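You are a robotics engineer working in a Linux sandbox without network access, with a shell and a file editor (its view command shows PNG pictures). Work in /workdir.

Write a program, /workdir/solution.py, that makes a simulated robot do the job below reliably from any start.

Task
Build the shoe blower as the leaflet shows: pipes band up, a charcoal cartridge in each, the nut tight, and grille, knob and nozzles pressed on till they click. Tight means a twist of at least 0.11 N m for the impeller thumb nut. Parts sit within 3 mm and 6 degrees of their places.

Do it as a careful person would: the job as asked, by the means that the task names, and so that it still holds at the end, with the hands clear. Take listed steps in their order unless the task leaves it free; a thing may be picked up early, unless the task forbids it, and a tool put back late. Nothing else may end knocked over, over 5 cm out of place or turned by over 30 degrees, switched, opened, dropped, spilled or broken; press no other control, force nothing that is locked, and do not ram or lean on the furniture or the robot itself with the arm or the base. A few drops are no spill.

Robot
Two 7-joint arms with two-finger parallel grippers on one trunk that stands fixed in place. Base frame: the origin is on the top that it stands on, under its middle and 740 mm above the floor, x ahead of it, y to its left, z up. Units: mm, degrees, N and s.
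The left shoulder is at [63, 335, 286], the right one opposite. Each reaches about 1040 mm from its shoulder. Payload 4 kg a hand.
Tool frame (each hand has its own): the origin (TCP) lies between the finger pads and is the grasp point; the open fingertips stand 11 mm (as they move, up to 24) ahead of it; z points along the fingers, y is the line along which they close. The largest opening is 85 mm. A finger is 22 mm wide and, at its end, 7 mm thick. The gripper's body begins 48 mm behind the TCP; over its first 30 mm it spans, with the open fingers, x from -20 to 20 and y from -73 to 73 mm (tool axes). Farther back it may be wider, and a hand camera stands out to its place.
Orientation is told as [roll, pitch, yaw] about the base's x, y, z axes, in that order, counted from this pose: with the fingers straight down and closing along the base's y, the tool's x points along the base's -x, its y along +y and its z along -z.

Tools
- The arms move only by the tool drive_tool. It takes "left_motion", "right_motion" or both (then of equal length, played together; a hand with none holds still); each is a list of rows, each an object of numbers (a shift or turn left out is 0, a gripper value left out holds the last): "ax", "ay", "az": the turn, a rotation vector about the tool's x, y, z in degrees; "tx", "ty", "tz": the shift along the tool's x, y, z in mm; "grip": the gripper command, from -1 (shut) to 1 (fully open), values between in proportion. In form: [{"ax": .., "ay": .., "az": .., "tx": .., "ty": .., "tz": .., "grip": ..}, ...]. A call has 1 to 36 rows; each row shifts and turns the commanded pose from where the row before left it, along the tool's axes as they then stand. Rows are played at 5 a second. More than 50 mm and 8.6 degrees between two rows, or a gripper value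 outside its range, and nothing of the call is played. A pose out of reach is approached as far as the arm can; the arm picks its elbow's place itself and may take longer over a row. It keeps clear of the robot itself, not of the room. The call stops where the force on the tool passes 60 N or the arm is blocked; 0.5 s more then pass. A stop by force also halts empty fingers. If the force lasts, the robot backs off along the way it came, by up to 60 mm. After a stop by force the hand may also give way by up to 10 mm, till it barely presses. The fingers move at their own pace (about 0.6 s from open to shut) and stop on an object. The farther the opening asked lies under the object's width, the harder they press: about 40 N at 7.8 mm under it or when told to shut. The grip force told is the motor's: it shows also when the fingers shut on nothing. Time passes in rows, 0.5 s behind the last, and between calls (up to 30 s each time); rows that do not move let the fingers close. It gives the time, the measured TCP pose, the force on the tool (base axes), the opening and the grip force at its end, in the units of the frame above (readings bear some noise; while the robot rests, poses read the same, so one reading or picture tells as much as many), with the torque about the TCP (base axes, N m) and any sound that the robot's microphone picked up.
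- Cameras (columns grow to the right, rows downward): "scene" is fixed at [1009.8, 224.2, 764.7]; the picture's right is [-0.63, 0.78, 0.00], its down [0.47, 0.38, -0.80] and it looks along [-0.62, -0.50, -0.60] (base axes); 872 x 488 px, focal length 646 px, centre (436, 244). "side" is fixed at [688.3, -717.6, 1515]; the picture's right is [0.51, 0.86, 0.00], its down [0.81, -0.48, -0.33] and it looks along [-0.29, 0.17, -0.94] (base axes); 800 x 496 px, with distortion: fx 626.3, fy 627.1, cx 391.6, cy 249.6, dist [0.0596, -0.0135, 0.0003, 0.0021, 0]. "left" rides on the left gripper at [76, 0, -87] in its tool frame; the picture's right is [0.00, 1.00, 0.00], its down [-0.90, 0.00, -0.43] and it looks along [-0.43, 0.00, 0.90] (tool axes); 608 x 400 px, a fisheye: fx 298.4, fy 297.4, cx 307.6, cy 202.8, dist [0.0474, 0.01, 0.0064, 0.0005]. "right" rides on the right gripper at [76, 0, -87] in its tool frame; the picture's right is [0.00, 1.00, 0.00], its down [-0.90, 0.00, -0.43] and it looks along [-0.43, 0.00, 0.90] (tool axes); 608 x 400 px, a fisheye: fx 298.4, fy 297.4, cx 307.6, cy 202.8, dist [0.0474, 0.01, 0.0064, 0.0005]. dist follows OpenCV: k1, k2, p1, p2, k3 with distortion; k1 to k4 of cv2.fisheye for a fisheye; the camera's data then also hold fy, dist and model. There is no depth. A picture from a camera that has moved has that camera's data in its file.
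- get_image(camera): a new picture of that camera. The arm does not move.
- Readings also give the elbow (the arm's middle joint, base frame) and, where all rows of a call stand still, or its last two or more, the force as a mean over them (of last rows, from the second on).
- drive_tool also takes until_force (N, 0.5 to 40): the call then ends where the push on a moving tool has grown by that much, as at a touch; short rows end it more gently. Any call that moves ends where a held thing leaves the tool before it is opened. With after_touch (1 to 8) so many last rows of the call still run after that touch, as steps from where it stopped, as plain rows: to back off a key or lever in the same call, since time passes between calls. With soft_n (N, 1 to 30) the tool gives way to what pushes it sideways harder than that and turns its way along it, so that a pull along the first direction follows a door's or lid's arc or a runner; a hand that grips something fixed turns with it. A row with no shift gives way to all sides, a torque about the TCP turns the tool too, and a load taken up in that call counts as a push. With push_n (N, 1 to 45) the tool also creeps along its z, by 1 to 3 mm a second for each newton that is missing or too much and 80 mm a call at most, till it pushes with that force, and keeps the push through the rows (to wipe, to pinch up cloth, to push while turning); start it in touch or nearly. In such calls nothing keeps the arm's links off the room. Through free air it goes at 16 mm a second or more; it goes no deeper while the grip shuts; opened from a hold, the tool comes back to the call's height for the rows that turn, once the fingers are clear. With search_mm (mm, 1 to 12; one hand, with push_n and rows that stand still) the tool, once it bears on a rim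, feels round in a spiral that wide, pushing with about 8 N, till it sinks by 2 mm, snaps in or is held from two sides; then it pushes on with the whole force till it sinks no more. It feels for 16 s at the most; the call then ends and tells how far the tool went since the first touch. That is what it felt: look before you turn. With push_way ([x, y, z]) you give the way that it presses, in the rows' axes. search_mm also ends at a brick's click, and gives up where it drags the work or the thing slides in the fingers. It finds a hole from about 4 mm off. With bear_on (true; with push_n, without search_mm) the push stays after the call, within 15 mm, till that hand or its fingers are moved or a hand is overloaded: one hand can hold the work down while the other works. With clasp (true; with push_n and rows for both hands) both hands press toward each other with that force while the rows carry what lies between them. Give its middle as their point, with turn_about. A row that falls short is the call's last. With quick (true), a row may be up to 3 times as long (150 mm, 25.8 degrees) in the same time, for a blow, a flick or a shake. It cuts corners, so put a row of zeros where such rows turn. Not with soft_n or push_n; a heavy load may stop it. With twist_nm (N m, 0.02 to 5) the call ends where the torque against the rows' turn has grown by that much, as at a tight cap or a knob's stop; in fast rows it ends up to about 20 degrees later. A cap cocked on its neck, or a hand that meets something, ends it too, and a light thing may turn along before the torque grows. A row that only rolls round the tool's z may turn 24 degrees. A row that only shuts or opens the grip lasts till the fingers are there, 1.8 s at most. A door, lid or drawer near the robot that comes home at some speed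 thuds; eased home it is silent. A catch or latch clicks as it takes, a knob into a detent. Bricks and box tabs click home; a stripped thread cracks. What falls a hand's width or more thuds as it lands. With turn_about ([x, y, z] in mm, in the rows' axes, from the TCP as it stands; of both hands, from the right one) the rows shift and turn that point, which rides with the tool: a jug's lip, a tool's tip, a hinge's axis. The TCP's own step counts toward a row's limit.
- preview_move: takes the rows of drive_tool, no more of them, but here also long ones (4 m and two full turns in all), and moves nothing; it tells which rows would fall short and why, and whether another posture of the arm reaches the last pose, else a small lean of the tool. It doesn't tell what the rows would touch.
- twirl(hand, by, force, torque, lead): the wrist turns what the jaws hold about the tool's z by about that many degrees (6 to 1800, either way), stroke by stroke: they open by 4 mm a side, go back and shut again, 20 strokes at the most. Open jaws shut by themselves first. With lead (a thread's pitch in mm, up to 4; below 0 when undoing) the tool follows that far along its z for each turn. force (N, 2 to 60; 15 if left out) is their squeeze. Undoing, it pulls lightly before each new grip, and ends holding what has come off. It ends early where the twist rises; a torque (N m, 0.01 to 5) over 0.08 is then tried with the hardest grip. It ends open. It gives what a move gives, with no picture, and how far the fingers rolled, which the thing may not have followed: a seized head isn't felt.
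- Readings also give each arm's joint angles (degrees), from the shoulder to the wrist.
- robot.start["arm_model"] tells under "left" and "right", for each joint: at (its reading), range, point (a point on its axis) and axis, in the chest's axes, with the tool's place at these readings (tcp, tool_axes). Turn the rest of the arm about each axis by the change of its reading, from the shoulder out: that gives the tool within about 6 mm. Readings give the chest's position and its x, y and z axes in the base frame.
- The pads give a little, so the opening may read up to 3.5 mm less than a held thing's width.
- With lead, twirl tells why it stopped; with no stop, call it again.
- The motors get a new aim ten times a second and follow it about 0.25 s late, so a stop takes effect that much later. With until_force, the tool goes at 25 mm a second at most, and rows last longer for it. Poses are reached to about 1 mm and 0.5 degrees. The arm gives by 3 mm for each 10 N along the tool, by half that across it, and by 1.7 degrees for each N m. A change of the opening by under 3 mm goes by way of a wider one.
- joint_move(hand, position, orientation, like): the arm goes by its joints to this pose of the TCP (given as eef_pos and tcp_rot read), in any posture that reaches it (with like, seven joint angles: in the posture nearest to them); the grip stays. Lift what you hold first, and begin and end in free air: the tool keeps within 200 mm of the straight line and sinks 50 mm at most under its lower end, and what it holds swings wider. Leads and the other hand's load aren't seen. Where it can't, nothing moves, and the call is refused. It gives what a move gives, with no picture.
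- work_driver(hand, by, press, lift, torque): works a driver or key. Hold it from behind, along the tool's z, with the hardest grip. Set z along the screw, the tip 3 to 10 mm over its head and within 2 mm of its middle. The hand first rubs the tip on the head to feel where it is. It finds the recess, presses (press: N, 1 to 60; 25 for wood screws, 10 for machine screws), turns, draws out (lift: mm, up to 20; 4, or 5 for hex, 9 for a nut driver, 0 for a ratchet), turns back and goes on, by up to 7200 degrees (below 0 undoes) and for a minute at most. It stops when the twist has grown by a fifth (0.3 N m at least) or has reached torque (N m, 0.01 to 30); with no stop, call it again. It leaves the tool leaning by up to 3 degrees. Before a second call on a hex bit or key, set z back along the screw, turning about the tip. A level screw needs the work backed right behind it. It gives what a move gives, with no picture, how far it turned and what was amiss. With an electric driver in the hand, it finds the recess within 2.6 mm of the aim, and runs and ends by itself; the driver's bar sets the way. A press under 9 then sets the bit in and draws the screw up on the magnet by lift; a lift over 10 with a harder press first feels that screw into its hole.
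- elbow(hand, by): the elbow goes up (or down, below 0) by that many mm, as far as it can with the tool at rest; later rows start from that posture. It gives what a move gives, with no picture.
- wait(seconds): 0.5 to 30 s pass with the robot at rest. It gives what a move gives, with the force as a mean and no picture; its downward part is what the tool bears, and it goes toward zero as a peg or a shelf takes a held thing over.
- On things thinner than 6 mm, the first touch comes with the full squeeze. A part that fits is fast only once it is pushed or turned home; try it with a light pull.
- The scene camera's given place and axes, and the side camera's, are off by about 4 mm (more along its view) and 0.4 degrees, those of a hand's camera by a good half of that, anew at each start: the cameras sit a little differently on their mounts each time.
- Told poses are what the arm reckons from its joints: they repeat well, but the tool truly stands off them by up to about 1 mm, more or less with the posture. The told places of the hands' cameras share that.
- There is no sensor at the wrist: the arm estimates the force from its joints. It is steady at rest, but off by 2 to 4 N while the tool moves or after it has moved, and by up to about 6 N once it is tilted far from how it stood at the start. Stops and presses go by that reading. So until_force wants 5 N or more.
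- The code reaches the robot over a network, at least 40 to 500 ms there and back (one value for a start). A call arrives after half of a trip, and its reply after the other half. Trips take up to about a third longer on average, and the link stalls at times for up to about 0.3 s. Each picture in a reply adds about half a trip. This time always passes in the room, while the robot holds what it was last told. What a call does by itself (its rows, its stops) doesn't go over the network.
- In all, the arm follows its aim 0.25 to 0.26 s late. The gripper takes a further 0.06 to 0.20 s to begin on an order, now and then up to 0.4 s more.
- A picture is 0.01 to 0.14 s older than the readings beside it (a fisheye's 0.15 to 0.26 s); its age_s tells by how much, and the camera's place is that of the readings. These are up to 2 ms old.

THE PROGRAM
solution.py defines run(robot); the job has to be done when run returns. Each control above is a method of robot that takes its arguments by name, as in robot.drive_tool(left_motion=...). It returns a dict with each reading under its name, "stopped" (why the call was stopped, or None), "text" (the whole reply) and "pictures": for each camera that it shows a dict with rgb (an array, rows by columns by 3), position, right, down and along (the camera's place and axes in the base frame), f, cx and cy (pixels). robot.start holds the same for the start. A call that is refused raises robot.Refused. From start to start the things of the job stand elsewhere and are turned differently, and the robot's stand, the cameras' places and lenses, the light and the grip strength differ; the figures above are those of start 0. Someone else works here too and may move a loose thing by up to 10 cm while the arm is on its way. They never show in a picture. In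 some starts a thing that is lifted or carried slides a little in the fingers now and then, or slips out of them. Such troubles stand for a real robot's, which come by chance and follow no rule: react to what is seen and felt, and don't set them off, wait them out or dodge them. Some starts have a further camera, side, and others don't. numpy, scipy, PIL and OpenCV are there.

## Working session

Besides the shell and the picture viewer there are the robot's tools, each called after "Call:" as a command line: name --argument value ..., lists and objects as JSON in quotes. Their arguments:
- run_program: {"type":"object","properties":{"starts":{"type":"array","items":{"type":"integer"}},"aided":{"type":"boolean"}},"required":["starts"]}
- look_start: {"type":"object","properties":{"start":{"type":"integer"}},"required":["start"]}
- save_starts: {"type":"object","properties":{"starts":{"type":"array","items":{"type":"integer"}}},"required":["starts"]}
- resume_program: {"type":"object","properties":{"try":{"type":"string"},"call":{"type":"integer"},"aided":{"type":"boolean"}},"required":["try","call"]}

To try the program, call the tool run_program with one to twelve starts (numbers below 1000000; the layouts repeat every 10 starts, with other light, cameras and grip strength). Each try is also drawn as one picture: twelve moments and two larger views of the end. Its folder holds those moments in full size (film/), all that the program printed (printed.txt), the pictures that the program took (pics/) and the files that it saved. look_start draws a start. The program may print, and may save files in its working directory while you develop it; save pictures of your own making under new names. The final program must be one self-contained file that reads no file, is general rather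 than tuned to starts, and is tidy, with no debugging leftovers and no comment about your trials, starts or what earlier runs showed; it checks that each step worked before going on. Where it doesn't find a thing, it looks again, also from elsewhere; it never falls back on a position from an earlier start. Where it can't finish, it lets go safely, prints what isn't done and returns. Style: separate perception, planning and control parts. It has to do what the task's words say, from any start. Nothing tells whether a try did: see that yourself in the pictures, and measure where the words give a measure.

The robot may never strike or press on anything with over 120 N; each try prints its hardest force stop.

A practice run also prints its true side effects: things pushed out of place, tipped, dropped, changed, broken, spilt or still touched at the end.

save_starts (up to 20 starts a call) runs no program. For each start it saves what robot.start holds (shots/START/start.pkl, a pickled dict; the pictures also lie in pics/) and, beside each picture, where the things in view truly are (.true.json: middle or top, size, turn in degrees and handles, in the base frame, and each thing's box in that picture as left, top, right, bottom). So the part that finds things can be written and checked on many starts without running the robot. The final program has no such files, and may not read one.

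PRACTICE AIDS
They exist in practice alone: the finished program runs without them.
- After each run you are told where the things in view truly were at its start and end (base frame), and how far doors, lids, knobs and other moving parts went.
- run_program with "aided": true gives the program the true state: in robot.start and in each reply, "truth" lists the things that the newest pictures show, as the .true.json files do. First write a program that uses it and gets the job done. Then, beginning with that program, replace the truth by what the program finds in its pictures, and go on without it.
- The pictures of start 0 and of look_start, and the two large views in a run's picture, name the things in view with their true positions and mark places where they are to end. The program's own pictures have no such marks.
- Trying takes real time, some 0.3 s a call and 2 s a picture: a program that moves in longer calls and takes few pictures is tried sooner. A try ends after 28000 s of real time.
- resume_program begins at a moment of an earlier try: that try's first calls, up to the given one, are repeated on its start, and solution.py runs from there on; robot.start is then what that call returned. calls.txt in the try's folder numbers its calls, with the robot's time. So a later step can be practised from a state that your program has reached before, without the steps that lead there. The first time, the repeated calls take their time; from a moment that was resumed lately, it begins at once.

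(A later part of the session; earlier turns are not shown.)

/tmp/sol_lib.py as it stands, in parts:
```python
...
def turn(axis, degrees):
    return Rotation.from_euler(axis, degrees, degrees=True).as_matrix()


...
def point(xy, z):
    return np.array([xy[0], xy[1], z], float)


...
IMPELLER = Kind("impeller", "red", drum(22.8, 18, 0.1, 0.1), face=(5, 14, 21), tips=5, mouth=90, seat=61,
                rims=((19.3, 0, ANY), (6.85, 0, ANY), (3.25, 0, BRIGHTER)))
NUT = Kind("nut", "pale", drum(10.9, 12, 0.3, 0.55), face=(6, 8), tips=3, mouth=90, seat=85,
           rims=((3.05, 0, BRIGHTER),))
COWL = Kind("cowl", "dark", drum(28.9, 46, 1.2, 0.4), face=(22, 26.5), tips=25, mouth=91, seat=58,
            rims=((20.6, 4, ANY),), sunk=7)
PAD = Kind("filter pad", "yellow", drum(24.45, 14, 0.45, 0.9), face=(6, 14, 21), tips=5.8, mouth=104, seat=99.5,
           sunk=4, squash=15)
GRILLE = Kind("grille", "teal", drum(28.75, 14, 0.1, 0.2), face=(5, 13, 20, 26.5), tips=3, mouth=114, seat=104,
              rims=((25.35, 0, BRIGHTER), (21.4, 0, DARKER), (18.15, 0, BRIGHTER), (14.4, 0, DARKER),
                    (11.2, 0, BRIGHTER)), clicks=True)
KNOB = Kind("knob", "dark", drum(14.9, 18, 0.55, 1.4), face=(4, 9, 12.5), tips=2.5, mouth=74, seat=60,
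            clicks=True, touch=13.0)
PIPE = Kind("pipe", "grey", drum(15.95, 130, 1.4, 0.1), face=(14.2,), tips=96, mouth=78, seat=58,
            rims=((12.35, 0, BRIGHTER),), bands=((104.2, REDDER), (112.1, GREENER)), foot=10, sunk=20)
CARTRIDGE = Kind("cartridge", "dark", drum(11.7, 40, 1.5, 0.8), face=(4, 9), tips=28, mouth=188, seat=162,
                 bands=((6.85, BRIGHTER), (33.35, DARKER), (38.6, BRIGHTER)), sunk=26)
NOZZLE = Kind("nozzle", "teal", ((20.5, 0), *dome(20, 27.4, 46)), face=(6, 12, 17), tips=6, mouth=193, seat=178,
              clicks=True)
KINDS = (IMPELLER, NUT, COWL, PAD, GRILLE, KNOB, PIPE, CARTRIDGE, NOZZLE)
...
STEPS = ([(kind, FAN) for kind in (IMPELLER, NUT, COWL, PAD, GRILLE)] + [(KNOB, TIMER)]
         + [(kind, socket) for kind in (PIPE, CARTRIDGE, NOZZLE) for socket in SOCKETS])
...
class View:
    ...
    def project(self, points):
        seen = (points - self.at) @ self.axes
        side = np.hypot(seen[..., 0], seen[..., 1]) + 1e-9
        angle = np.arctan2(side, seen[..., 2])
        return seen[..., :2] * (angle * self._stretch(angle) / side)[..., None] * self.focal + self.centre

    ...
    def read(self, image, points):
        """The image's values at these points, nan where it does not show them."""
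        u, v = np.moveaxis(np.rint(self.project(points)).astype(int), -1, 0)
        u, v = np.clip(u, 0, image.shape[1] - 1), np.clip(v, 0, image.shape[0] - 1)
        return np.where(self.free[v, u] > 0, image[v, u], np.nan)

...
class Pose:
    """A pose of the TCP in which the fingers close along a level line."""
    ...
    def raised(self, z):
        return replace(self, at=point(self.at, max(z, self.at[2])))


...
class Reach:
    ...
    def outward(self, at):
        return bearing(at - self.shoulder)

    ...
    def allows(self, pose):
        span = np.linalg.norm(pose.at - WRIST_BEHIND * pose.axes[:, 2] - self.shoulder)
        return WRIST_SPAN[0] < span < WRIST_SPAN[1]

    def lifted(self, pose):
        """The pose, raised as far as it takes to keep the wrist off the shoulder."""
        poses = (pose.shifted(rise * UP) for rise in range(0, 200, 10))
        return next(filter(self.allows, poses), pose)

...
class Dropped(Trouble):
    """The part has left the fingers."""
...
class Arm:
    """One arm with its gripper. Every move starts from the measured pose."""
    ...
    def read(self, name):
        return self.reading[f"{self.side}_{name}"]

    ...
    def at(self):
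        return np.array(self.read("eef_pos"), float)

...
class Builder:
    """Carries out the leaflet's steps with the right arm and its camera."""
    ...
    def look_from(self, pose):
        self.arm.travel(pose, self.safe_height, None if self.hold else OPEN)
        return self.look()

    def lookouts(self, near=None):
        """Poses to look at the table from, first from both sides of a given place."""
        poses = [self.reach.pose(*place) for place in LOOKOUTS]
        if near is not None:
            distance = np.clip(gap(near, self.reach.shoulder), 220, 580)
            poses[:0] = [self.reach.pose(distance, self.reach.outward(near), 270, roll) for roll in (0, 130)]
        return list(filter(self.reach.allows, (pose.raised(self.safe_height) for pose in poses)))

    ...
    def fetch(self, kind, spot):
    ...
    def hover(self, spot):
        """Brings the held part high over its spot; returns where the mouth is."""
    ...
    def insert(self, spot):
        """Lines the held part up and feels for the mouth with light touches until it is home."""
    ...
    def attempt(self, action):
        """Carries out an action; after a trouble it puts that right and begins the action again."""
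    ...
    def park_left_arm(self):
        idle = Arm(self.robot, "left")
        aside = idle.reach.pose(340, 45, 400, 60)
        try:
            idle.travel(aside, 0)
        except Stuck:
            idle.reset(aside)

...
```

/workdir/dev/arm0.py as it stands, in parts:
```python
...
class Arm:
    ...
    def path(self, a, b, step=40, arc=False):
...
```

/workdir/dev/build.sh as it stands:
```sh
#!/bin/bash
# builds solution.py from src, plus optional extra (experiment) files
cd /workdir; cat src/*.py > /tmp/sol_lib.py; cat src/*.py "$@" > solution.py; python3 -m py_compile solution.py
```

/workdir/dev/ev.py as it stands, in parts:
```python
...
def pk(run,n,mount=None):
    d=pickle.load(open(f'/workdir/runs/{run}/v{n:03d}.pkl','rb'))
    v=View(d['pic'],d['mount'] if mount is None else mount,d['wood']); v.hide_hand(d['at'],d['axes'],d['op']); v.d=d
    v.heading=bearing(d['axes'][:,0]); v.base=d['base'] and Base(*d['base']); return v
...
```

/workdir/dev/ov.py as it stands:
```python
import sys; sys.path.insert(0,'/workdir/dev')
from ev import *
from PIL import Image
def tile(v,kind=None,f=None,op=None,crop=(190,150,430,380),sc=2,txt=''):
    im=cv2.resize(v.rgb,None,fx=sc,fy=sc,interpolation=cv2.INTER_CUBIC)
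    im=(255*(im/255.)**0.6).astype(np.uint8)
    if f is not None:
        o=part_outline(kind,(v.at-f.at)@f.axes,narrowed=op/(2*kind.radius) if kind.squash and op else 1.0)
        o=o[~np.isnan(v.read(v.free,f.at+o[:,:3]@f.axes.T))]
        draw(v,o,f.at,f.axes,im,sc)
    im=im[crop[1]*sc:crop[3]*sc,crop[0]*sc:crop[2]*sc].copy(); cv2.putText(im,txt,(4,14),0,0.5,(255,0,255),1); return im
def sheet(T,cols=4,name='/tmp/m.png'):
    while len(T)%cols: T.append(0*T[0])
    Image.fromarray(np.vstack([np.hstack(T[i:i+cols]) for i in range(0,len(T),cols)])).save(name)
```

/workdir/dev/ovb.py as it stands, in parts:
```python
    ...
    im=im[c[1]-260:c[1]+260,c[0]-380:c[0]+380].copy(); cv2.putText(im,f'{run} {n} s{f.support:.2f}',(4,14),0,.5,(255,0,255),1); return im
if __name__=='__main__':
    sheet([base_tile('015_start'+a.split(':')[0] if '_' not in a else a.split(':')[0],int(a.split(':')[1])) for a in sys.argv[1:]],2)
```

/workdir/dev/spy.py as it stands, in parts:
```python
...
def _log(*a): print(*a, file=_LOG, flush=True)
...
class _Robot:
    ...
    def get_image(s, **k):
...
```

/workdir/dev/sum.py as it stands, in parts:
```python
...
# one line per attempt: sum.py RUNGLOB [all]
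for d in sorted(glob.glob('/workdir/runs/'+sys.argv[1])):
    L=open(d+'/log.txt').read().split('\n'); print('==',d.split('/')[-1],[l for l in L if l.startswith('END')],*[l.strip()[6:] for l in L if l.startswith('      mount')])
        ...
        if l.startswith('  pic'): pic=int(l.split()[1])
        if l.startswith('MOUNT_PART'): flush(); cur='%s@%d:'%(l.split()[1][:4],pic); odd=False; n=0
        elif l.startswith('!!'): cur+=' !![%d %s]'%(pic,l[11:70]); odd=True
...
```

View /tmp/m.png

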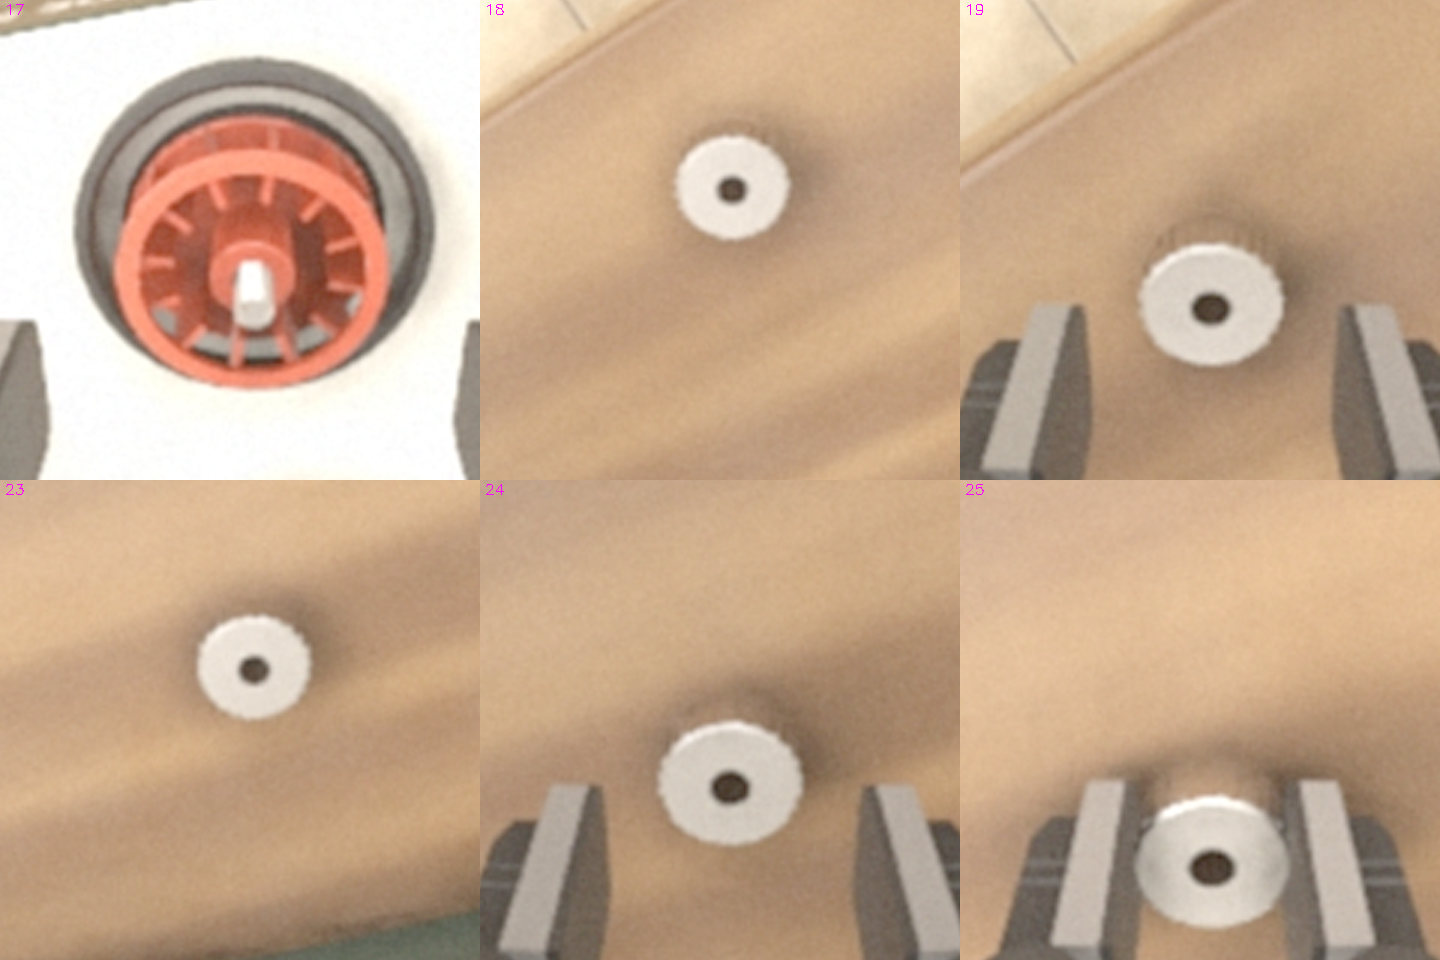

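```bash
cd /workdir && cat > dev/dropper.py <<'EOF'

# ---- development: lets go of the part in mid-carry, to exercise the recovery
_D = dict(armed=False, rng=None)
_play2 = Arm.play
def _dplay(self, rows, **k):
    if _D['armed'] and len(rows) > 4 and not k:
        _D['armed'] = False
        n = int(_D['rng'].integers(len(rows) // 3, len(rows)))
        rows = [dict(r) for r in rows[:n + 2]]; rows[n - 2 if n > 2 else 0]['grip'] = min(1, (self.read('opening') + (22 if _S['b'].hold.kind.squash else 12)) / 42.5 - 1)
        _play2(self, rows); _log('   INJECTED DROP row', n)
        raise Dropped('injected')
    return _play2(self, rows, **k)
Arm.play = _dplay
def _seed(robot): _D['rng'] = np.random.default_rng(int(abs(robot.start['pictures']['right']['rgb'].sum())) % 100000)
EOF
cat > /tmp/e2.py <<'EOF'

def _build(self):
    _seed(self.robot); rng = _D['rng']
    self.park_left_arm(); self.attempt(self.calibrate); self.attempt(partial(self.survey, KINDS))
    def truth(): return self.robot.r.get_image(camera='scene')['truth']
    mode = rng.random() < 0.5
    for n, (kind, spot) in enumerate(STEPS):
        drop = kind is not IMPELLER or rng.random() < .5
        if kind is PIPE: drop = n in (7, 9)
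        if kind is COWL: drop = rng.random() < .6
        try:
            if not drop:
                self.attempt(partial(self.mount_part, kind, spot)); continue
            self.fetch(kind, spot); origin = self.hold.origin
            before = [t['centre'] for t in truth()]
            _D['armed'] = True
            with suppress(Dropped): self.hover(spot)
            self.hold = None; at = self.arm.at; self.robot.wait(seconds=3)
            for pose in self.lookouts(at)[:1]: self.look_from(pose)
            news = [t for t in truth() + _S['truth'] if all(np.linalg.norm(np.subtract(t['centre'], c)) > 8 for c in before)]
            news = list({tuple(np.round(np.array(t['centre']) / 9)): t for t in news}.values())
            _log('FELL', kind.name, 'from', at.round(0), 'own', ((at - self.bench.base.at) @ turn('z', self.bench.base.yaw))[:2].round(0),
                 [(t['name'].split()[-1], t['centre'], t['tilt']) for t in news], 'pic', _S['n'])
            for t in news[:2]:
                c = np.array(t['centre'])
                if c[2] < 0 or t['name'] == 'blower base': continue
                for roll in (0, 100):
                    pose = self.reach.lifted(Pose(point(c, c[2] + 100), self.reach.outward(c) + roll).raised(self.safe_height))
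                    if self.reach.allows(pose): self.look_from(pose)
        except Trouble as e:
            _log('SKIP', e); self.hold = None
Builder.build = _build
EOF
dev/build.sh dev/spy.py dev/dropper.py /tmp/e2.py
```

```text
(no output)
```

Call:
run_program --starts '[20,21,22,23,27,34]' --aided true

```text
start 20: the program ran to its end; ended at 627 s after 368 calls; force stops 0; side effects: blower coal1 on the floor; picture: runs/020_start20/film.png
truly, at the start (base frame, mm): blower base middle [235.0, -328.0, 45.0], turned 81.0 degrees; fan impeller middle [375.0, -553.0, 9.0], turned 103.0 degrees; fan cowl middle [293.0, -548.0, 23.0], turned 105.0 degrees; filter pad middle [233.0, -662.0, 7.0], turned 87.0 degrees; air pipe middle [194.0, -91.0, 75.0], turned 118.0 degrees; charcoal cartridge middle [379.0, -132.0, 20.0], turned 97.0 degrees; air pipe middle [164.0, -34.0, 75.0], turned 118.0 degrees; charcoal cartridge middle [379.0, -36.0, 20.0], turned 117.0 degrees; air pipe middle [133.0, 23.0, 75.0], turned 118.0 degrees; charcoal cartridge middle [394.0, 40.0, 20.0], turned 100.0 degrees; air pipe middle [102.0, 80.0, 75.0], turned 118.0 degrees; charcoal cartridge middle [437.0, 47.0, 20.0], turned 83.0 degrees; impeller thumb nut middle [442.0, -547.0, 6.0], turned 109.0 degrees; intake grille middle [183.0, -566.0, 7.0], turned 89.0 degrees; timer knob middle [141.0, -649.0, 9.0], turned 97.0 degrees; air nozzle middle [272.0, -119.0, 22.0], turned 77.0 degrees
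truly, at the end (base frame, mm): blower base middle [235.0, -328.0, 45.0], turned 81.0 degrees; fan impeller middle [267.0, -379.0, 70.0], turned 125.0 degrees; fan cowl middle [266.0, -379.0, 81.0], turned 131.0 degrees; filter pad middle [232.0, -663.0, 7.0], turned 95.0 degrees; air pipe middle [195.0, -282.0, 123.0], turned 58.0 degrees; charcoal cartridge middle [444.0, -125.0, 12.0], turned -85.0 degrees; air pipe middle [264.0, -87.0, 32.0], turned -167.0 degrees; charcoal cartridge middle [840.0, -433.0, -720.0], turned -28.0 degrees; air pipe middle [272.0, -19.0, 15.0], turned 110.0 degrees; charcoal cartridge middle [410.0, 59.0, 12.0], turned 147.0 degrees; air pipe middle [170.0, -435.0, 123.0], turned -10.0 degrees; charcoal cartridge middle [476.0, -74.0, 12.0], turned -154.0 degrees; impeller thumb nut middle [440.0, -549.0, 6.0], turned 91.0 degrees; intake grille middle [253.0, -434.0, 69.0], turned 124.0 degrees; timer knob middle [357.0, -473.0, 15.0], turned 98.0 degrees; air nozzle middle [374.0, -190.0, 23.0], turned 26.0 degrees

start 21: the program ran to its end; ended at 806 s after 379 calls; force stops 0; side effects: none; picture: runs/020_start21/film.png
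truly, at the start (base frame, mm): blower base middle [337.0, -346.0, 45.0], turned 72.0 degrees; fan impeller middle [426.0, -564.0, 9.0], turned 75.0 degrees; fan cowl middle [331.0, -578.0, 23.0], turned 78.0 degrees; filter pad middle [455.0, -668.0, 7.0], turned 117.0 degrees; air pipe middle [158.0, -243.0, 75.0], turned 102.0 degrees; charcoal cartridge middle [494.0, -120.0, 20.0], turned 83.0 degrees; air pipe middle [145.0, -179.0, 75.0], turned 102.0 degrees; charcoal cartridge middle [462.0, -64.0, 20.0], turned 56.0 degrees; air pipe middle [131.0, -116.0, 75.0], turned 102.0 degrees; charcoal cartridge middle [415.0, -94.0, 20.0], turned 102.0 degrees; air pipe middle [117.0, -52.0, 75.0], turned 102.0 degrees; charcoal cartridge middle [429.0, 23.0, 20.0], turned 84.0 degrees; impeller thumb nut middle [394.0, -668.0, 6.0], turned 84.0 degrees; intake grille middle [247.0, -565.0, 7.0], turned 90.0 degrees; timer knob middle [181.0, -556.0, 9.0], turned 88.0 degrees; air nozzle middle [231.0, -76.0, 22.0], turned 87.0 degrees
truly, at the end (base frame, mm): blower base middle [337.0, -346.0, 45.0], turned 72.0 degrees; fan impeller middle [361.0, -401.0, 70.0], turned 92.0 degrees; fan cowl middle [324.0, -473.0, 87.0], turned 157.0 degrees; filter pad middle [454.0, -667.0, 7.0], turned 115.0 degrees; air pipe middle [203.0, -318.0, 16.0], turned 179.0 degrees; charcoal cartridge middle [310.0, -416.0, 78.0], turned 43.0 degrees; air pipe middle [304.0, -295.0, 123.0], turned 53.0 degrees; charcoal cartridge middle [249.0, -173.0, 12.0], turned -129.0 degrees; air pipe middle [117.0, -331.0, 16.0], turned -54.0 degrees; charcoal cartridge middle [473.0, -74.0, 12.0], turned -15.0 degrees; air pipe middle [257.0, -443.0, 123.0], turned -6.0 degrees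; charcoal cartridge middle [368.0, -312.0, 70.0], turned -97.0 degrees; impeller thumb nut middle [395.0, -507.0, 6.0], turned 93.0 degrees; intake grille middle [277.0, -531.0, 7.0], turned 101.0 degrees; timer knob middle [348.0, -281.0, 67.0], turned 44.0 degrees; air nozzle middle [288.0, -163.0, 21.0], turned 47.0 degrees

start 22: the program ran to its end; ended at 475 s after 291 calls; force stops 0; side effects: none; picture: runs/020_start22/film.png
truly, at the start (base frame, mm): blower base middle [318.0, -355.0, 45.0], turned 81.0 degrees; fan impeller middle [476.0, -447.0, 9.0], turned 108.0 degrees; fan cowl middle [353.0, -575.0, 23.0], turned 91.0 degrees; filter pad middle [396.0, -692.0, 7.0], turned 107.0 degrees; air pipe middle [93.0, -184.0, 75.0], turned 70.0 degrees; charcoal cartridge middle [382.0, -140.0, 20.0], turned 74.0 degrees; air pipe middle [115.0, -123.0, 75.0], turned 70.0 degrees; charcoal cartridge middle [329.0, -98.0, 20.0], turned 100.0 degrees; air pipe middle [137.0, -62.0, 75.0], turned 70.0 degrees; charcoal cartridge middle [487.0, 9.0, 20.0], turned 101.0 degrees; air pipe middle [158.0, 0.0, 75.0], turned 70.0 degrees; charcoal cartridge middle [416.0, -5.0, 20.0], turned 59.0 degrees; impeller thumb nut middle [468.0, -636.0, 6.0], turned 123.0 degrees; intake grille middle [243.0, -568.0, 7.0], turned 88.0 degrees; timer knob middle [266.0, -706.0, 9.0], turned 123.0 degrees; air nozzle middle [243.0, -87.0, 22.0], turned 103.0 degrees
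truly, at the end (base frame, mm): blower base middle [318.0, -355.0, 45.0], turned 81.0 degrees; fan impeller middle [308.0, -373.0, 71.0], turned 16.0 degrees; fan cowl middle [349.0, -405.0, 81.0], turned 156.0 degrees; filter pad middle [401.0, -633.0, 7.0], turned 111.0 degrees; air pipe middle [93.0, -185.0, 75.0], turned 69.0 degrees; charcoal cartridge middle [391.0, -118.0, 20.0], turned 95.0 degrees; air pipe middle [277.0, -309.0, 123.0], turned 0.0 degrees; charcoal cartridge middle [330.0, -95.0, 20.0], turned 98.0 degrees; air pipe middle [341.0, -141.0, 16.0], turned 69.0 degrees; charcoal cartridge middle [487.0, 9.0, 20.0], turned 101.0 degrees; air pipe middle [253.0, -463.0, 123.0], turned -37.0 degrees; charcoal cartridge middle [92.0, -396.0, 12.0], turned -109.0 degrees; impeller thumb nut middle [412.0, -504.0, 6.0], turned 159.0 degrees; intake grille middle [242.0, -568.0, 7.0], turned 95.0 degrees; timer knob middle [317.0, -277.0, 67.0], turned -14.0 degrees; air nozzle middle [243.0, -87.0, 22.0], turned 103.0 degrees

start 23: the program ran to its end; ended at 469 s after 291 calls; force stops 0; side effects: none; picture: runs/020_start23/film.png
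truly, at the start (base frame, mm): blower base middle [295.0, -327.0, 45.0], turned 92.0 degrees; fan impeller middle [467.0, -505.0, 9.0], turned 107.0 degrees; fan cowl middle [356.0, -564.0, 23.0], turned 105.0 degrees; filter pad middle [369.0, -686.0, 7.0], turned 68.0 degrees; air pipe middle [176.0, -114.0, 75.0], turned 112.0 degrees; charcoal cartridge middle [357.0, -59.0, 20.0], turned 87.0 degrees; air pipe middle [151.0, -54.0, 75.0], turned 112.0 degrees; charcoal cartridge middle [497.0, -95.0, 20.0], turned 87.0 degrees; air pipe middle [126.0, 6.0, 75.0], turned 112.0 degrees; charcoal cartridge middle [350.0, -111.0, 20.0], turned 66.0 degrees; air pipe middle [102.0, 66.0, 75.0], turned 112.0 degrees; charcoal cartridge middle [400.0, 91.0, 20.0], turned 118.0 degrees; impeller thumb nut middle [450.0, -593.0, 6.0], turned 80.0 degrees; intake grille middle [238.0, -597.0, 7.0], turned 87.0 degrees; timer knob middle [174.0, -619.0, 9.0], turned 86.0 degrees; air nozzle middle [444.0, -190.0, 22.0], turned 57.0 degrees
truly, at the end (base frame, mm): blower base middle [295.0, -327.0, 45.0], turned 92.0 degrees; fan impeller middle [336.0, -370.0, 70.0], turned 120.0 degrees; fan cowl middle [369.0, -548.0, 23.0], turned 104.0 degrees; filter pad middle [387.0, -527.0, 53.0], turned 87.0 degrees; air pipe middle [247.0, -289.0, 123.0], turned 63.0 degrees; charcoal cartridge middle [363.0, -183.0, 78.0], turned 72.0 degrees; air pipe middle [237.0, -359.0, 145.0], turned 10.0 degrees; charcoal cartridge middle [283.0, -393.0, 70.0], turned 8.0 degrees; air pipe middle [252.0, -444.0, 123.0], turned 3.0 degrees; charcoal cartridge middle [350.0, -111.0, 20.0], turned 66.0 degrees; air pipe middle [144.0, -249.0, 16.0], turned 166.0 degrees; charcoal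 cartridge middle [400.0, 91.0, 20.0], turned 118.0 degrees; impeller thumb nut middle [438.0, -594.0, 6.0], turned 59.0 degrees; intake grille middle [297.0, -530.0, 7.0], turned -64.0 degrees; timer knob middle [276.0, -238.0, 67.0], turned -6.0 degrees; air nozzle middle [192.0, -589.0, 22.0], turned -31.0 degrees

start 27: the program ran to its end; ended at 629 s after 399 calls; force stops 0; side effects: none; picture: runs/020_start27/film.png
truly, at the start (base frame, mm): blower base middle [443.0, -175.0, 45.0], turned 132.0 degrees; fan impeller middle [680.0, -240.0, 9.0], turned 120.0 degrees; fan cowl middle [599.0, -315.0, 23.0], turned 126.0 degrees; filter pad middle [523.0, -409.0, 7.0], turned 128.0 degrees; air pipe middle [242.0, -166.0, 75.0], turned 143.0 degrees; charcoal cartridge middle [318.0, -28.0, 20.0], turned 150.0 degrees; air pipe middle [190.0, -127.0, 75.0], turned 143.0 degrees; charcoal cartridge middle [326.0, 49.0, 20.0], turned 110.0 degrees; air pipe middle [139.0, -88.0, 75.0], turned 143.0 degrees; charcoal cartridge middle [276.0, 140.0, 20.0], turned 114.0 degrees; air pipe middle [87.0, -49.0, 75.0], turned 143.0 degrees; charcoal cartridge middle [131.0, 107.0, 20.0], turned 111.0 degrees; impeller thumb nut middle [697.0, -314.0, 6.0], turned 112.0 degrees; intake grille middle [413.0, -368.0, 7.0], turned 119.0 degrees; timer knob middle [447.0, -447.0, 9.0], turned 150.0 degrees; air nozzle middle [249.0, -59.0, 22.0], turned 122.0 degrees
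truly, at the end (base frame, mm): blower base middle [443.0, -175.0, 45.0], turned 132.0 degrees; fan impeller middle [561.0, -198.0, 67.0], turned 120.0 degrees; fan cowl middle [502.0, -181.0, 81.0], turned 173.0 degrees; filter pad middle [520.0, -231.0, 69.0], turned -159.0 degrees; air pipe middle [288.0, -410.0, 16.0], turned -100.0 degrees; charcoal cartridge middle [328.0, -122.0, 78.0], turned 126.0 degrees; air pipe middle [381.0, -178.0, 123.0], turned 105.0 degrees; charcoal cartridge middle [472.0, -231.0, 78.0], turned 71.0 degrees; air pipe middle [487.0, -292.0, 123.0], turned 46.0 degrees; charcoal cartridge middle [268.0, 138.0, 12.0], turned -72.0 degrees; air pipe middle [300.0, -376.0, 15.0], turned -97.0 degrees; charcoal cartridge middle [155.0, 119.0, 12.0], turned 79.0 degrees; impeller thumb nut middle [670.0, -284.0, 6.0], turned 96.0 degrees; intake grille middle [445.0, -197.0, 78.0], turned 140.0 degrees; timer knob middle [422.0, -160.0, 67.0], turned -116.0 degrees; air nozzle middle [223.0, 108.0, 22.0], turned -4.0 degrees

start 34: the program ran to its end; ended at 578 s after 288 calls; force stops 0; side effects: none; picture: runs/020_start34/film.png
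truly, at the start (base frame, mm): blower base middle [241.0, -339.0, 45.0], turned 81.0 degrees; fan impeller middle [399.0, -567.0, 9.0], turned 97.0 degrees; fan cowl middle [300.0, -564.0, 23.0], turned 64.0 degrees; filter pad middle [290.0, -678.0, 7.0], turned 94.0 degrees; air pipe middle [119.0, -79.0, 75.0], turned 80.0 degrees; charcoal cartridge middle [450.0, -199.0, 20.0], turned 85.0 degrees; air pipe middle [130.0, -15.0, 75.0], turned 80.0 degrees; charcoal cartridge middle [396.0, -60.0, 20.0], turned 86.0 degrees; air pipe middle [141.0, 49.0, 75.0], turned 80.0 degrees; charcoal cartridge middle [442.0, -29.0, 20.0], turned 109.0 degrees; air pipe middle [153.0, 113.0, 75.0], turned 80.0 degrees; charcoal cartridge middle [354.0, 49.0, 20.0], turned 91.0 degrees; impeller thumb nut middle [381.0, -627.0, 6.0], turned 73.0 degrees; intake grille middle [186.0, -569.0, 7.0], turned 102.0 degrees; timer knob middle [110.0, -561.0, 9.0], turned 83.0 degrees; air nozzle middle [305.0, -129.0, 22.0], turned 76.0 degrees
truly, at the end (base frame, mm): blower base middle [241.0, -339.0, 45.0], turned 81.0 degrees; fan impeller middle [387.0, -539.0, 9.0], turned 91.0 degrees; fan cowl middle [277.0, -639.0, 23.0], turned 62.0 degrees; filter pad middle [331.0, -530.0, 7.0], turned 103.0 degrees; air pipe middle [115.0, -286.0, 16.0], turned -160.0 degrees; charcoal cartridge middle [345.0, -484.0, 12.0], turned 110.0 degrees; air pipe middle [201.0, -293.0, 123.0], turned 17.0 degrees; charcoal cartridge middle [346.0, -116.0, 12.0], turned -85.0 degrees; air pipe middle [176.0, -446.0, 123.0], turned -40.0 degrees; charcoal cartridge middle [317.0, -603.0, 12.0], turned 37.0 degrees; air pipe middle [372.0, -35.0, 16.0], turned -97.0 degrees; charcoal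 cartridge middle [354.0, 49.0, 20.0], turned 91.0 degrees; impeller thumb nut middle [474.0, -910.0, 11.0], turned 108.0 degrees; intake grille middle [210.0, -551.0, 7.0], turned 113.0 degrees; timer knob middle [291.0, -346.0, 70.0], turned 155.0 degrees; air nozzle middle [301.0, -132.0, 22.0], turned 76.0 degrees
```

```bash
cd /workdir; for r in runs/020_*; do echo == $r; grep -h "^FELL\|^SKIP\|Traceback" $r/log.txt | sed "s/\.0\b//g; s/'//g; s/, /,/g; s/  */ /g; s/\. / /g; s/\.\]/]/g" | cut -c6-170; done
```

```text
== runs/020_start20
nut from [ 404 -494 194] own [-137 -194] [(nut,[440,-549,6],0)] pic 22
filter pad from [ 273 -575 195] own [-238 -77] [(pad,[232,-663,7],0)] pic 37
grille from [ 252 -375 191] own [-44 -24] [(grille,[253,-434,69],8)] pic 44
knob from [ 315 -375 191] own [-34 -86] [(knob,[357,-473,15],88)] pic 51
pipe from [ 241 -119 334] own [206 27] [(pipe,[273,-21,16],90)] pic 66
pipe from [ 196 -214 306] own [105 57] [(pipe,[269,-87,31],75),(nozzle,[346,-100,22],0)] pic 82
cartridge from [ 249 -414 287] own [-83 -28] [(cartridge,[840,-433,-720],0)] pic 91
cartridge from [ 409 -170 276] own [ 184 -146] [(cartridge,[432,-94,12],90)] pic 96
cartridge from [356 -88 275] own [257 -80] [(cartridge,[410,59,12],90)] pic 103
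cartridge from [ 248 -183 286] own [145 11] [(cartridge,[443,-126,12],90)] pic 110
nozzle from [ 325 -342 264] own [ 0 -92] [(nozzle,[336,-92,22],0)] pic 117
nozzle from [ 332 -197 258] own [145 -75] [] pic 124
nozzle from [ 252 -229 264] own [100 -1] [(cartridge,[476,-74,12],90),(nozzle,[374,-190,23],156)] pic 129
the arm fell short of its pose
== runs/020_start21
nut from [ 374 -441 194] own [-80 -62] [(nut,[395,-507,6],0)] pic 23
cowl from [ 346 -397 190] own [-46 -23] [(cowl,[324,-473,87],90)] pic 30
it slipped out of the fingers
grille from [ 319 -476 193] own [-130 -20] [(grille,[277,-531,7],0)] pic 40
knob from [ 386 -279 155] own [ 78 -25] [(knob,[348,-284,67],180)] pic 47
pipe from [ 267 -374 252] own [-49 60] [(pipe,[117,-331,16],90)] pic 62
the arm fell short of its pose
pipe from [ 316 -224 333] own [109 58] [(pipe,[204,-318,16],90)] pic 76
cartridge from [ 244 -435 296] own [-113 63] [(cartridge,[310,-416,78],0)] pic 83
cartridge from [ 267 -366 295] own [-41 63] [(cartridge,[368,-312,70],90)] pic 90
cartridge from [ 336 -265 289] own [76 27] [(cartridge,[242,-181,12],90),(cartridge,[473,-74,12],90)] pic 97
no cartridge was found
nozzle from [ 394 -252 260] own [106 -24] [] pic 120
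nozzle from [ 336 -198 255] own [140 47] [] pic 125
nozzle from [ 293 -214 265] own [112 83] [(nozzle,[287,-164,21],115)] pic 131
nozzle from [ 315 -224 278] own [109 59] [(cartridge,[249,-173,12],90)] pic 138
== runs/020_start22
impeller from [ 335 -401 171] own [-42 -23] [(impeller,[309,-380,71],169)] pic 14
nut from [ 357 -420 192] own [-58 -48] [(nut,[412,-504,6],0)] pic 21
filter pad from [ 396 -543 196] own [-173 -106] [(pad,[401,-633,7],0)] pic 52
grille from [ 290 -512 193] own [-159 3] [(grille,[242,-568,7],0)] pic 59
knob from [ 354 -279 153] own [ 82 -24] [(knob,[317,-277,67],180)] pic 66
pipe from [ 270 -231 334] own [116 66] [(cartridge,[391,-118,20],0),(pipe,[341,-141,16],90)] pic 81
pipe from [ 137 -174 333] own [150 207] [(pipe,[93,-185,75],0)] pic 98
cartridge from [ 239 -453 294] own [-109 62] [(cartridge,[92,-396,12],90)] pic 105
the arm fell short of its pose
the arm fell short of its pose
the arm fell short of its pose
the arm fell short of its pose
the arm fell short of its pose
the arm fell short of its pose
the arm fell short of its pose
the arm fell short of its pose
== runs/020_start23
nut from [ 421 -502 193] own [-179 -119] [(nut,[438,-594,6],0)] pic 21
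cowl from [ 343 -416 216] own [-91 -44] [(cowl,[369,-547,23],0)] pic 28
filter pad from [ 368 -453 195] own [-129 -68] [(pad,[387,-526,53],0)] pic 35
grille from [ 321 -367 192] own [-41 -24] [(grille,[314,-463,65],0)] pic 42
knob from [ 314 -244 156] own [ 82 -22] [(knob,[276,-238,67],180)] pic 49
pipe from [ 236 -358 254] own [-30 59] [(pipe,[237,-359,145],0)] pic 64
pipe from [ 233 -223 251] own [106 59] [(pipe,[144,-249,16],90)] pic 80
the arm fell short of its pose
cartridge from [ 238 -439 295] own [-110 61] [(cartridge,[292,-391,70],90)] pic 86
cartridge from [ 334 -264 282] own [ 62 -40] [(cartridge,[363,-183,78],0)] pic 93
the arm fell short of its pose
the arm fell short of its pose
nozzle from [ 261 -432 274] own [-104 38] [(cartridge,[283,-393,70],90),(grille,[297,-530,7],180),(nozzle,[192,-589,22],0)] pic 100
the arm fell short of its pose
the arm fell short of its pose
the arm fell short of its pose
== runs/020_start27
impeller from [ 488 -187 171] own [-39 -24] [(impeller,[561,-198,67],0)] pic 16
nut from [ 595 -236 193] own [-148 -70] [(nut,[670,-284,6],0)] pic 23
filter pad from [ 488 -186 195] own [-39 -25] [(pad,[520,-231,69],171)] pic 38
grille from [ 489 -186 191] own [-39 -25] [(grille,[443,-195,78],152)] pic 45
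knob from [400 -94 154] own [ 88 -22] [(knob,[415,-118,67],0)] pic 52
pipe from [ 419 -237 251] own [-30 60] [(pipe,[288,-407,16],90)] pic 69
pipe from [ 314 -120 334] own [127 58] [(pipe,[301,-375,15],90)] pic 86
cartridge from [ 474 -295 296] own [-110 59] [(cartridge,[472,-231,78],0)] pic 93
cartridge from [254 49 273] own [293 -12] [(cartridge,[155,119,12],90)] pic 100
cartridge from [342 31 276] own [220 -64] [(cartridge,[277,107,12],90)] pic 107
cartridge from [ 316 -129 296] own [119 63] [(cartridge,[328,-122,78],0)] pic 114
nozzle from [ 449 -169 269] own [-0 -8] [(cartridge,[267,137,12],90),(knob,[422,-160,67],0)] pic 121
nozzle from [ 420 -241 276] own [-33 62] [] pic 130
nozzle from [270 -45 256] own [212 40] [] pic 135
nozzle from [ 302 -108 268] own [145 59] [(nozzle,[223,108,22],180)] pic 140
== runs/020_start34
impeller from [ 342 -464 195] own [-105 -119] [(impeller,[387,-539,9],0)] pic 14
nut from [ 257 -387 172] own [-43 -23] [(nut,[474,-910,11],90)] pic 21
cowl from [ 291 -453 214] own [-103 -67] [(cowl,[277,-639,23],0),(pad,[291,-690,7],0)] pic 26
filter pad from [ 306 -477 195] own [-124 -86] [(pad,[331,-525,7],0)] pic 35
grille from [ 249 -467 193] own [-124 -28] [(grille,[210,-551,7],0)] pic 42
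knob from [ 282 -265 191] own [ 81 -28] [(knob,[291,-346,70],14)] pic 49
pipe from [ 299 -112 334] own [234 -20] [(cartridge,[455,-78,20],0),(cartridge,[470,-11,20],0),(pipe,[372,-42,16],90)] pic 65
pipe from [ 202 -226 279] own [106 58] [(pipe,[115,-286,16],90)] pic 82
the arm fell short of its pose
cartridge from [ 312 -408 283] own [-55 -80] [(cartridge,[345,-484,12],90)] pic 87
cartridge from [ 173 -364 296] own [-35 64] [(cartridge,[317,-603,12],90)] pic 94
cartridge from [ 347 -199 279] own [156 -81] [(cartridge,[346,-116,12],90)] pic 101
the arm fell short of its pose
the arm fell short of its pose
the arm fell short of its pose
the arm fell short of its pose
the arm fell short of its pose
```

```bash
cd /workdir && for r in runs/020_*; do echo == $r; grep -B2 "TEXT" $r/log.txt | grep -v "^--" | sed 's/^ *//' | cut -c1-330 | head -7; done
```

```text
== runs/020_start20
!! TROUBLE Stuck the arm fell short of its pose
t622 16rows -> [294.9 -54.5 163. ] h50 l-0.3 F[-0.2, -0.8, -1.1] Tz-0.01 op85.2/0.1  
TEXT ['right hand out of reach, approached as far as the arm can: row 14 (row 14: joint 1 at its end (1 is at the shoulder); short by 10.0 mm and 1.0 degrees)'] [175.3, -44.5, 96.5, 116.4, 49.3, 67.0, -50.7]
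== runs/020_start21
!! TROUBLE Stuck the arm fell short of its pose
t351 8rows -> [ 153.  -336.3  244.7] h-3 l-0.0 F[0.3, -2.0, 0.6] Tz0.12 op85.2/0.0  
TEXT ["right hand out of reach, approached as far as the arm can: row 5 (row 5: the arm would meet the robot's body; short by 4.0 mm and 0.0 degrees)"] [6.4, -29.4, 4.3, 137.6, 2.6, 71.8, -6.8]
== runs/020_start22
!! TROUBLE Stuck the arm fell short of its pose
t451 9rows -> [ 110.2 -413.8  243.8] h-59 l0.1 F[-1.0, 0.2, -1.9] Tz0.01 op85.1/0.0  
TEXT ["right hand out of reach, approached as far as the arm can: row 7 (row 7: the arm would meet the robot's body; short by 26.0 mm and 5.0 degrees)"] [93.6, 30.0, 174.5, 137.7, -2.8, 72.2, 23.4]
!! TROUBLE Stuck the arm fell short of its pose
t459 36rows -> [496.9 -45.1 236.4] h33 l-0.3 F[0.1, 0.0, -0.9] Tz-0.06 op85.1/0.1  
TEXT ['right hand out of reach, approached as far as the arm can: row 30 (row 30: joint 1 at its end (1 is at the shoulder); short by 20.0 mm and 2.0 degrees)'] [175.2, -59.8, 89.0, 78.0, 60.6, 96.5, -42.4]
!! TROUBLE Stuck the arm fell short of its pose
== runs/020_start23
!! TROUBLE Stuck the arm fell short of its pose
t350 17rows -> [ 144.4 -249.1  238.4] h108 l0.1 F[0.5, 1.2, 0.2] Tz0.01 op85.2/0.2  
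TEXT ["right hand out of reach, approached as far as the arm can: row 11 (row 11: the arm would meet the robot's body; short by 0.0 mm and 7.0 degrees)"] [77.6, -27.1, 18.0, 137.5, 8.7, 68.8, 43.6]
!! TROUBLE Stuck the arm fell short of its pose
t415 16rows -> [406.9 -29.9 239.2] h81 l-0.2 F[-0.1, 2.4, -0.9] Tz0.1 op85.2/0.1  
TEXT ['right hand out of reach, approached as far as the arm can: row 8 (row 8: joint 1 at its end (1 is at the shoulder); short by 28.0 mm and 7.0 degrees)'] [175.4, -53.0, 89.3, 91.0, 53.1, 89.7, -5.4]
!! TROUBLE Stuck the arm fell short of its pose
== runs/020_start27
== runs/020_start34
!! TROUBLE Stuck the arm fell short of its pose
t446 8rows -> [ 138.4 -267.9  244.2] h38 l-0.2 F[0.6, 2.2, 1.5] Tz0.1 op84.8/0.0  
TEXT ["right hand out of reach, approached as far as the arm can: row 6 (row 6: the arm would meet the robot's body; short by 31.0 mm and 1.0 degrees)"] [70.7, -30.5, 14.7, 137.6, 7.9, 72.0, -22.1]
!! TROUBLE Stuck the arm fell short of its pose
t563 19rows -> [359.9 -30.3 238.5] h85 l0.2 F[-0.2, 1.2, 1.4] Tz-0.06 op85.2/0.1  
TEXT ['right hand out of reach, approached as far as the arm can: row 9 (row 9: joint 1 at its end (1 is at the shoulder); short by 12.0 mm and 7.0 degrees)'] [175.5, -45.2, 93.8, 97.4, 45.7, 82.3, -2.9]
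!! TROUBLE Stuck the arm fell short of its pose
```

```bash
cd /workdir && cat > dev/fell.py <<'EOF'
import sys,re,ast; sys.path.insert(0,'/workdir/dev')
from ov import *
SHORT={'impeller':IMPELLER,'nut':NUT,'cowl':COWL,'pad':PAD,'grille':GRILLE,'knob':KNOB,'pipe':PIPE,'cartridge':CARTRIDGE,'nozzle':NOZZLE}
def cases(pat='020_*'):
    out=[]
    for d in sorted(glob.glob('/workdir/runs/'+pat)):
        L=open(d+'/log.txt').read().split('\n')
        for i,l in enumerate(L):
            if l.startswith('FELL'):
                news=ast.literal_eval(re.search(r'(\[\(.*\)\]|\[\]) pic',l)[1]); pic=int(l.split()[-1]); more=[]
                for m in L[i+1:]:
                    if m.startswith(('FETCH','MOUNT_PART','SKIP','END')): break
                    if m.startswith('  pic'): more.append(int(m.split()[1]))
                for k,(name,c,t) in enumerate(news[:2]):
                    if name in SHORT and c[2]>0: out.append(dict(run=d.split('/')[-1],kind=SHORT[name],c=np.array(c),tilt=t,far=pic,near=more[2*k:2*k+2],own=name in l.split('from')[0]))
    return out
def crop(v,c,mm=60,px=220,txt=''):
    u=v.project(c); r=int(mm*300/np.linalg.norm(c-v.at))
    im=cv2.getRectSubPix(v.rgb,(2*r,2*r),tuple(map(float,u))); im=cv2.resize(im,(px,px),interpolation=cv2.INTER_CUBIC)
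    im=(255*(im/255.)**0.7).astype(np.uint8); cv2.putText(im,txt,(2,12),0,0.42,(255,0,255),1); return im
if __name__=='__main__':
    T=[]
    for c in cases():
        if c['kind'].name.split()[-1] in sys.argv[1:] and c['near'] and c['own']:
            T.append(crop(pk(c['run'],c['near'][0]),c['c'],max(c['kind'].radius*1.7,c['kind'].height*.7),txt=f"{c['run'][-2:]}:{c['near'][0]} t{c['tilt']} z{c['c'][2]:.0f}"))
    sheet(T,7)
EOF
python3 dev/fell.py impeller nut cowl pad grille knob
```

```text
(no output)
```

View /tmp/m.png

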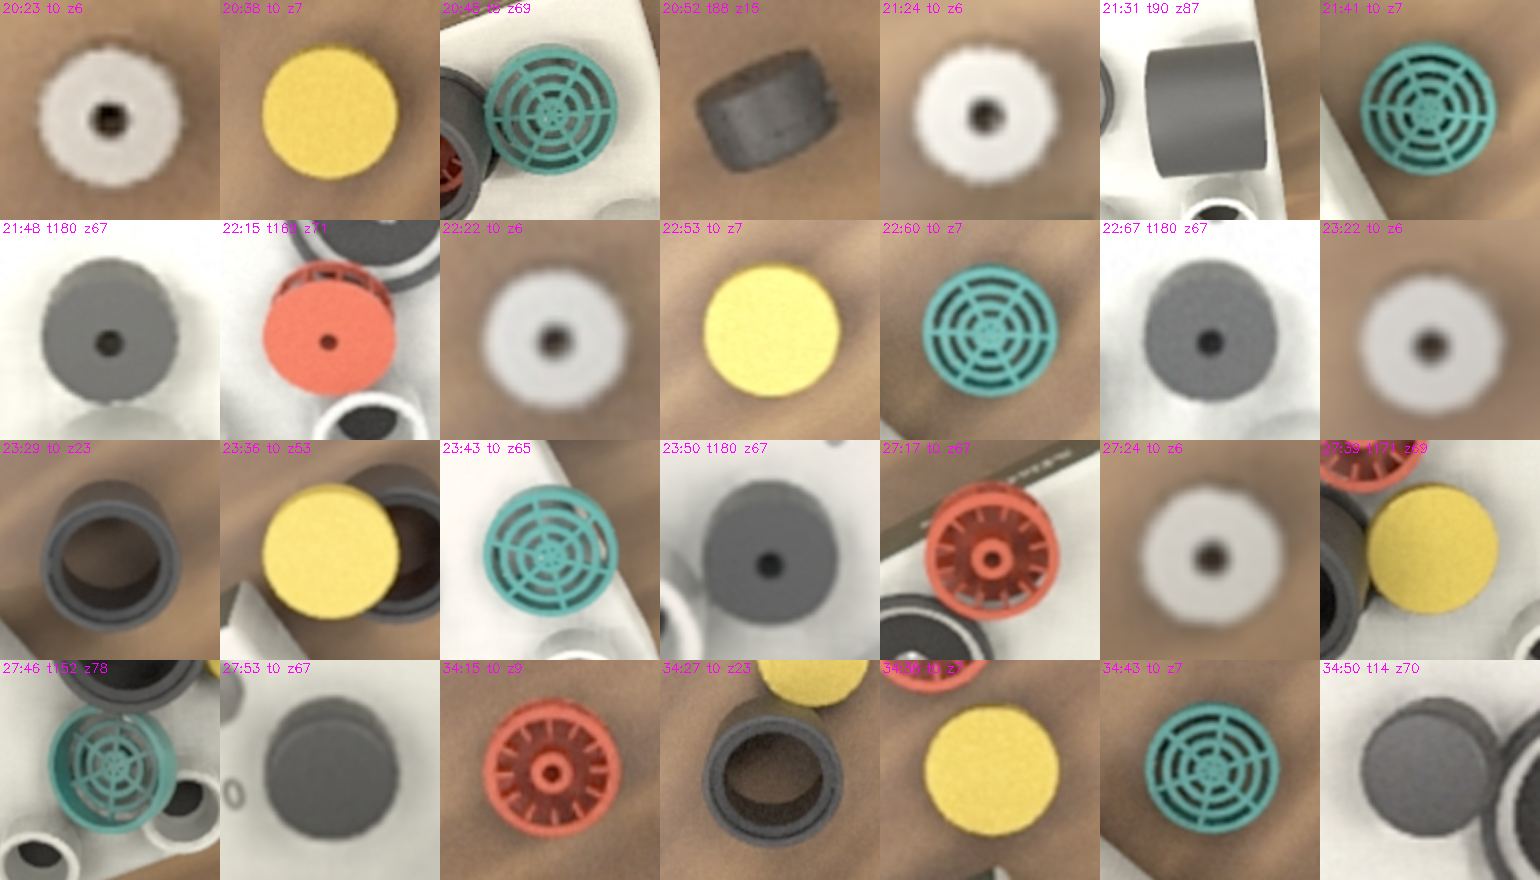

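```bash
cd /workdir && python3 dev/fell.py pipe cartridge nozzle
```

```text
(no output)
```

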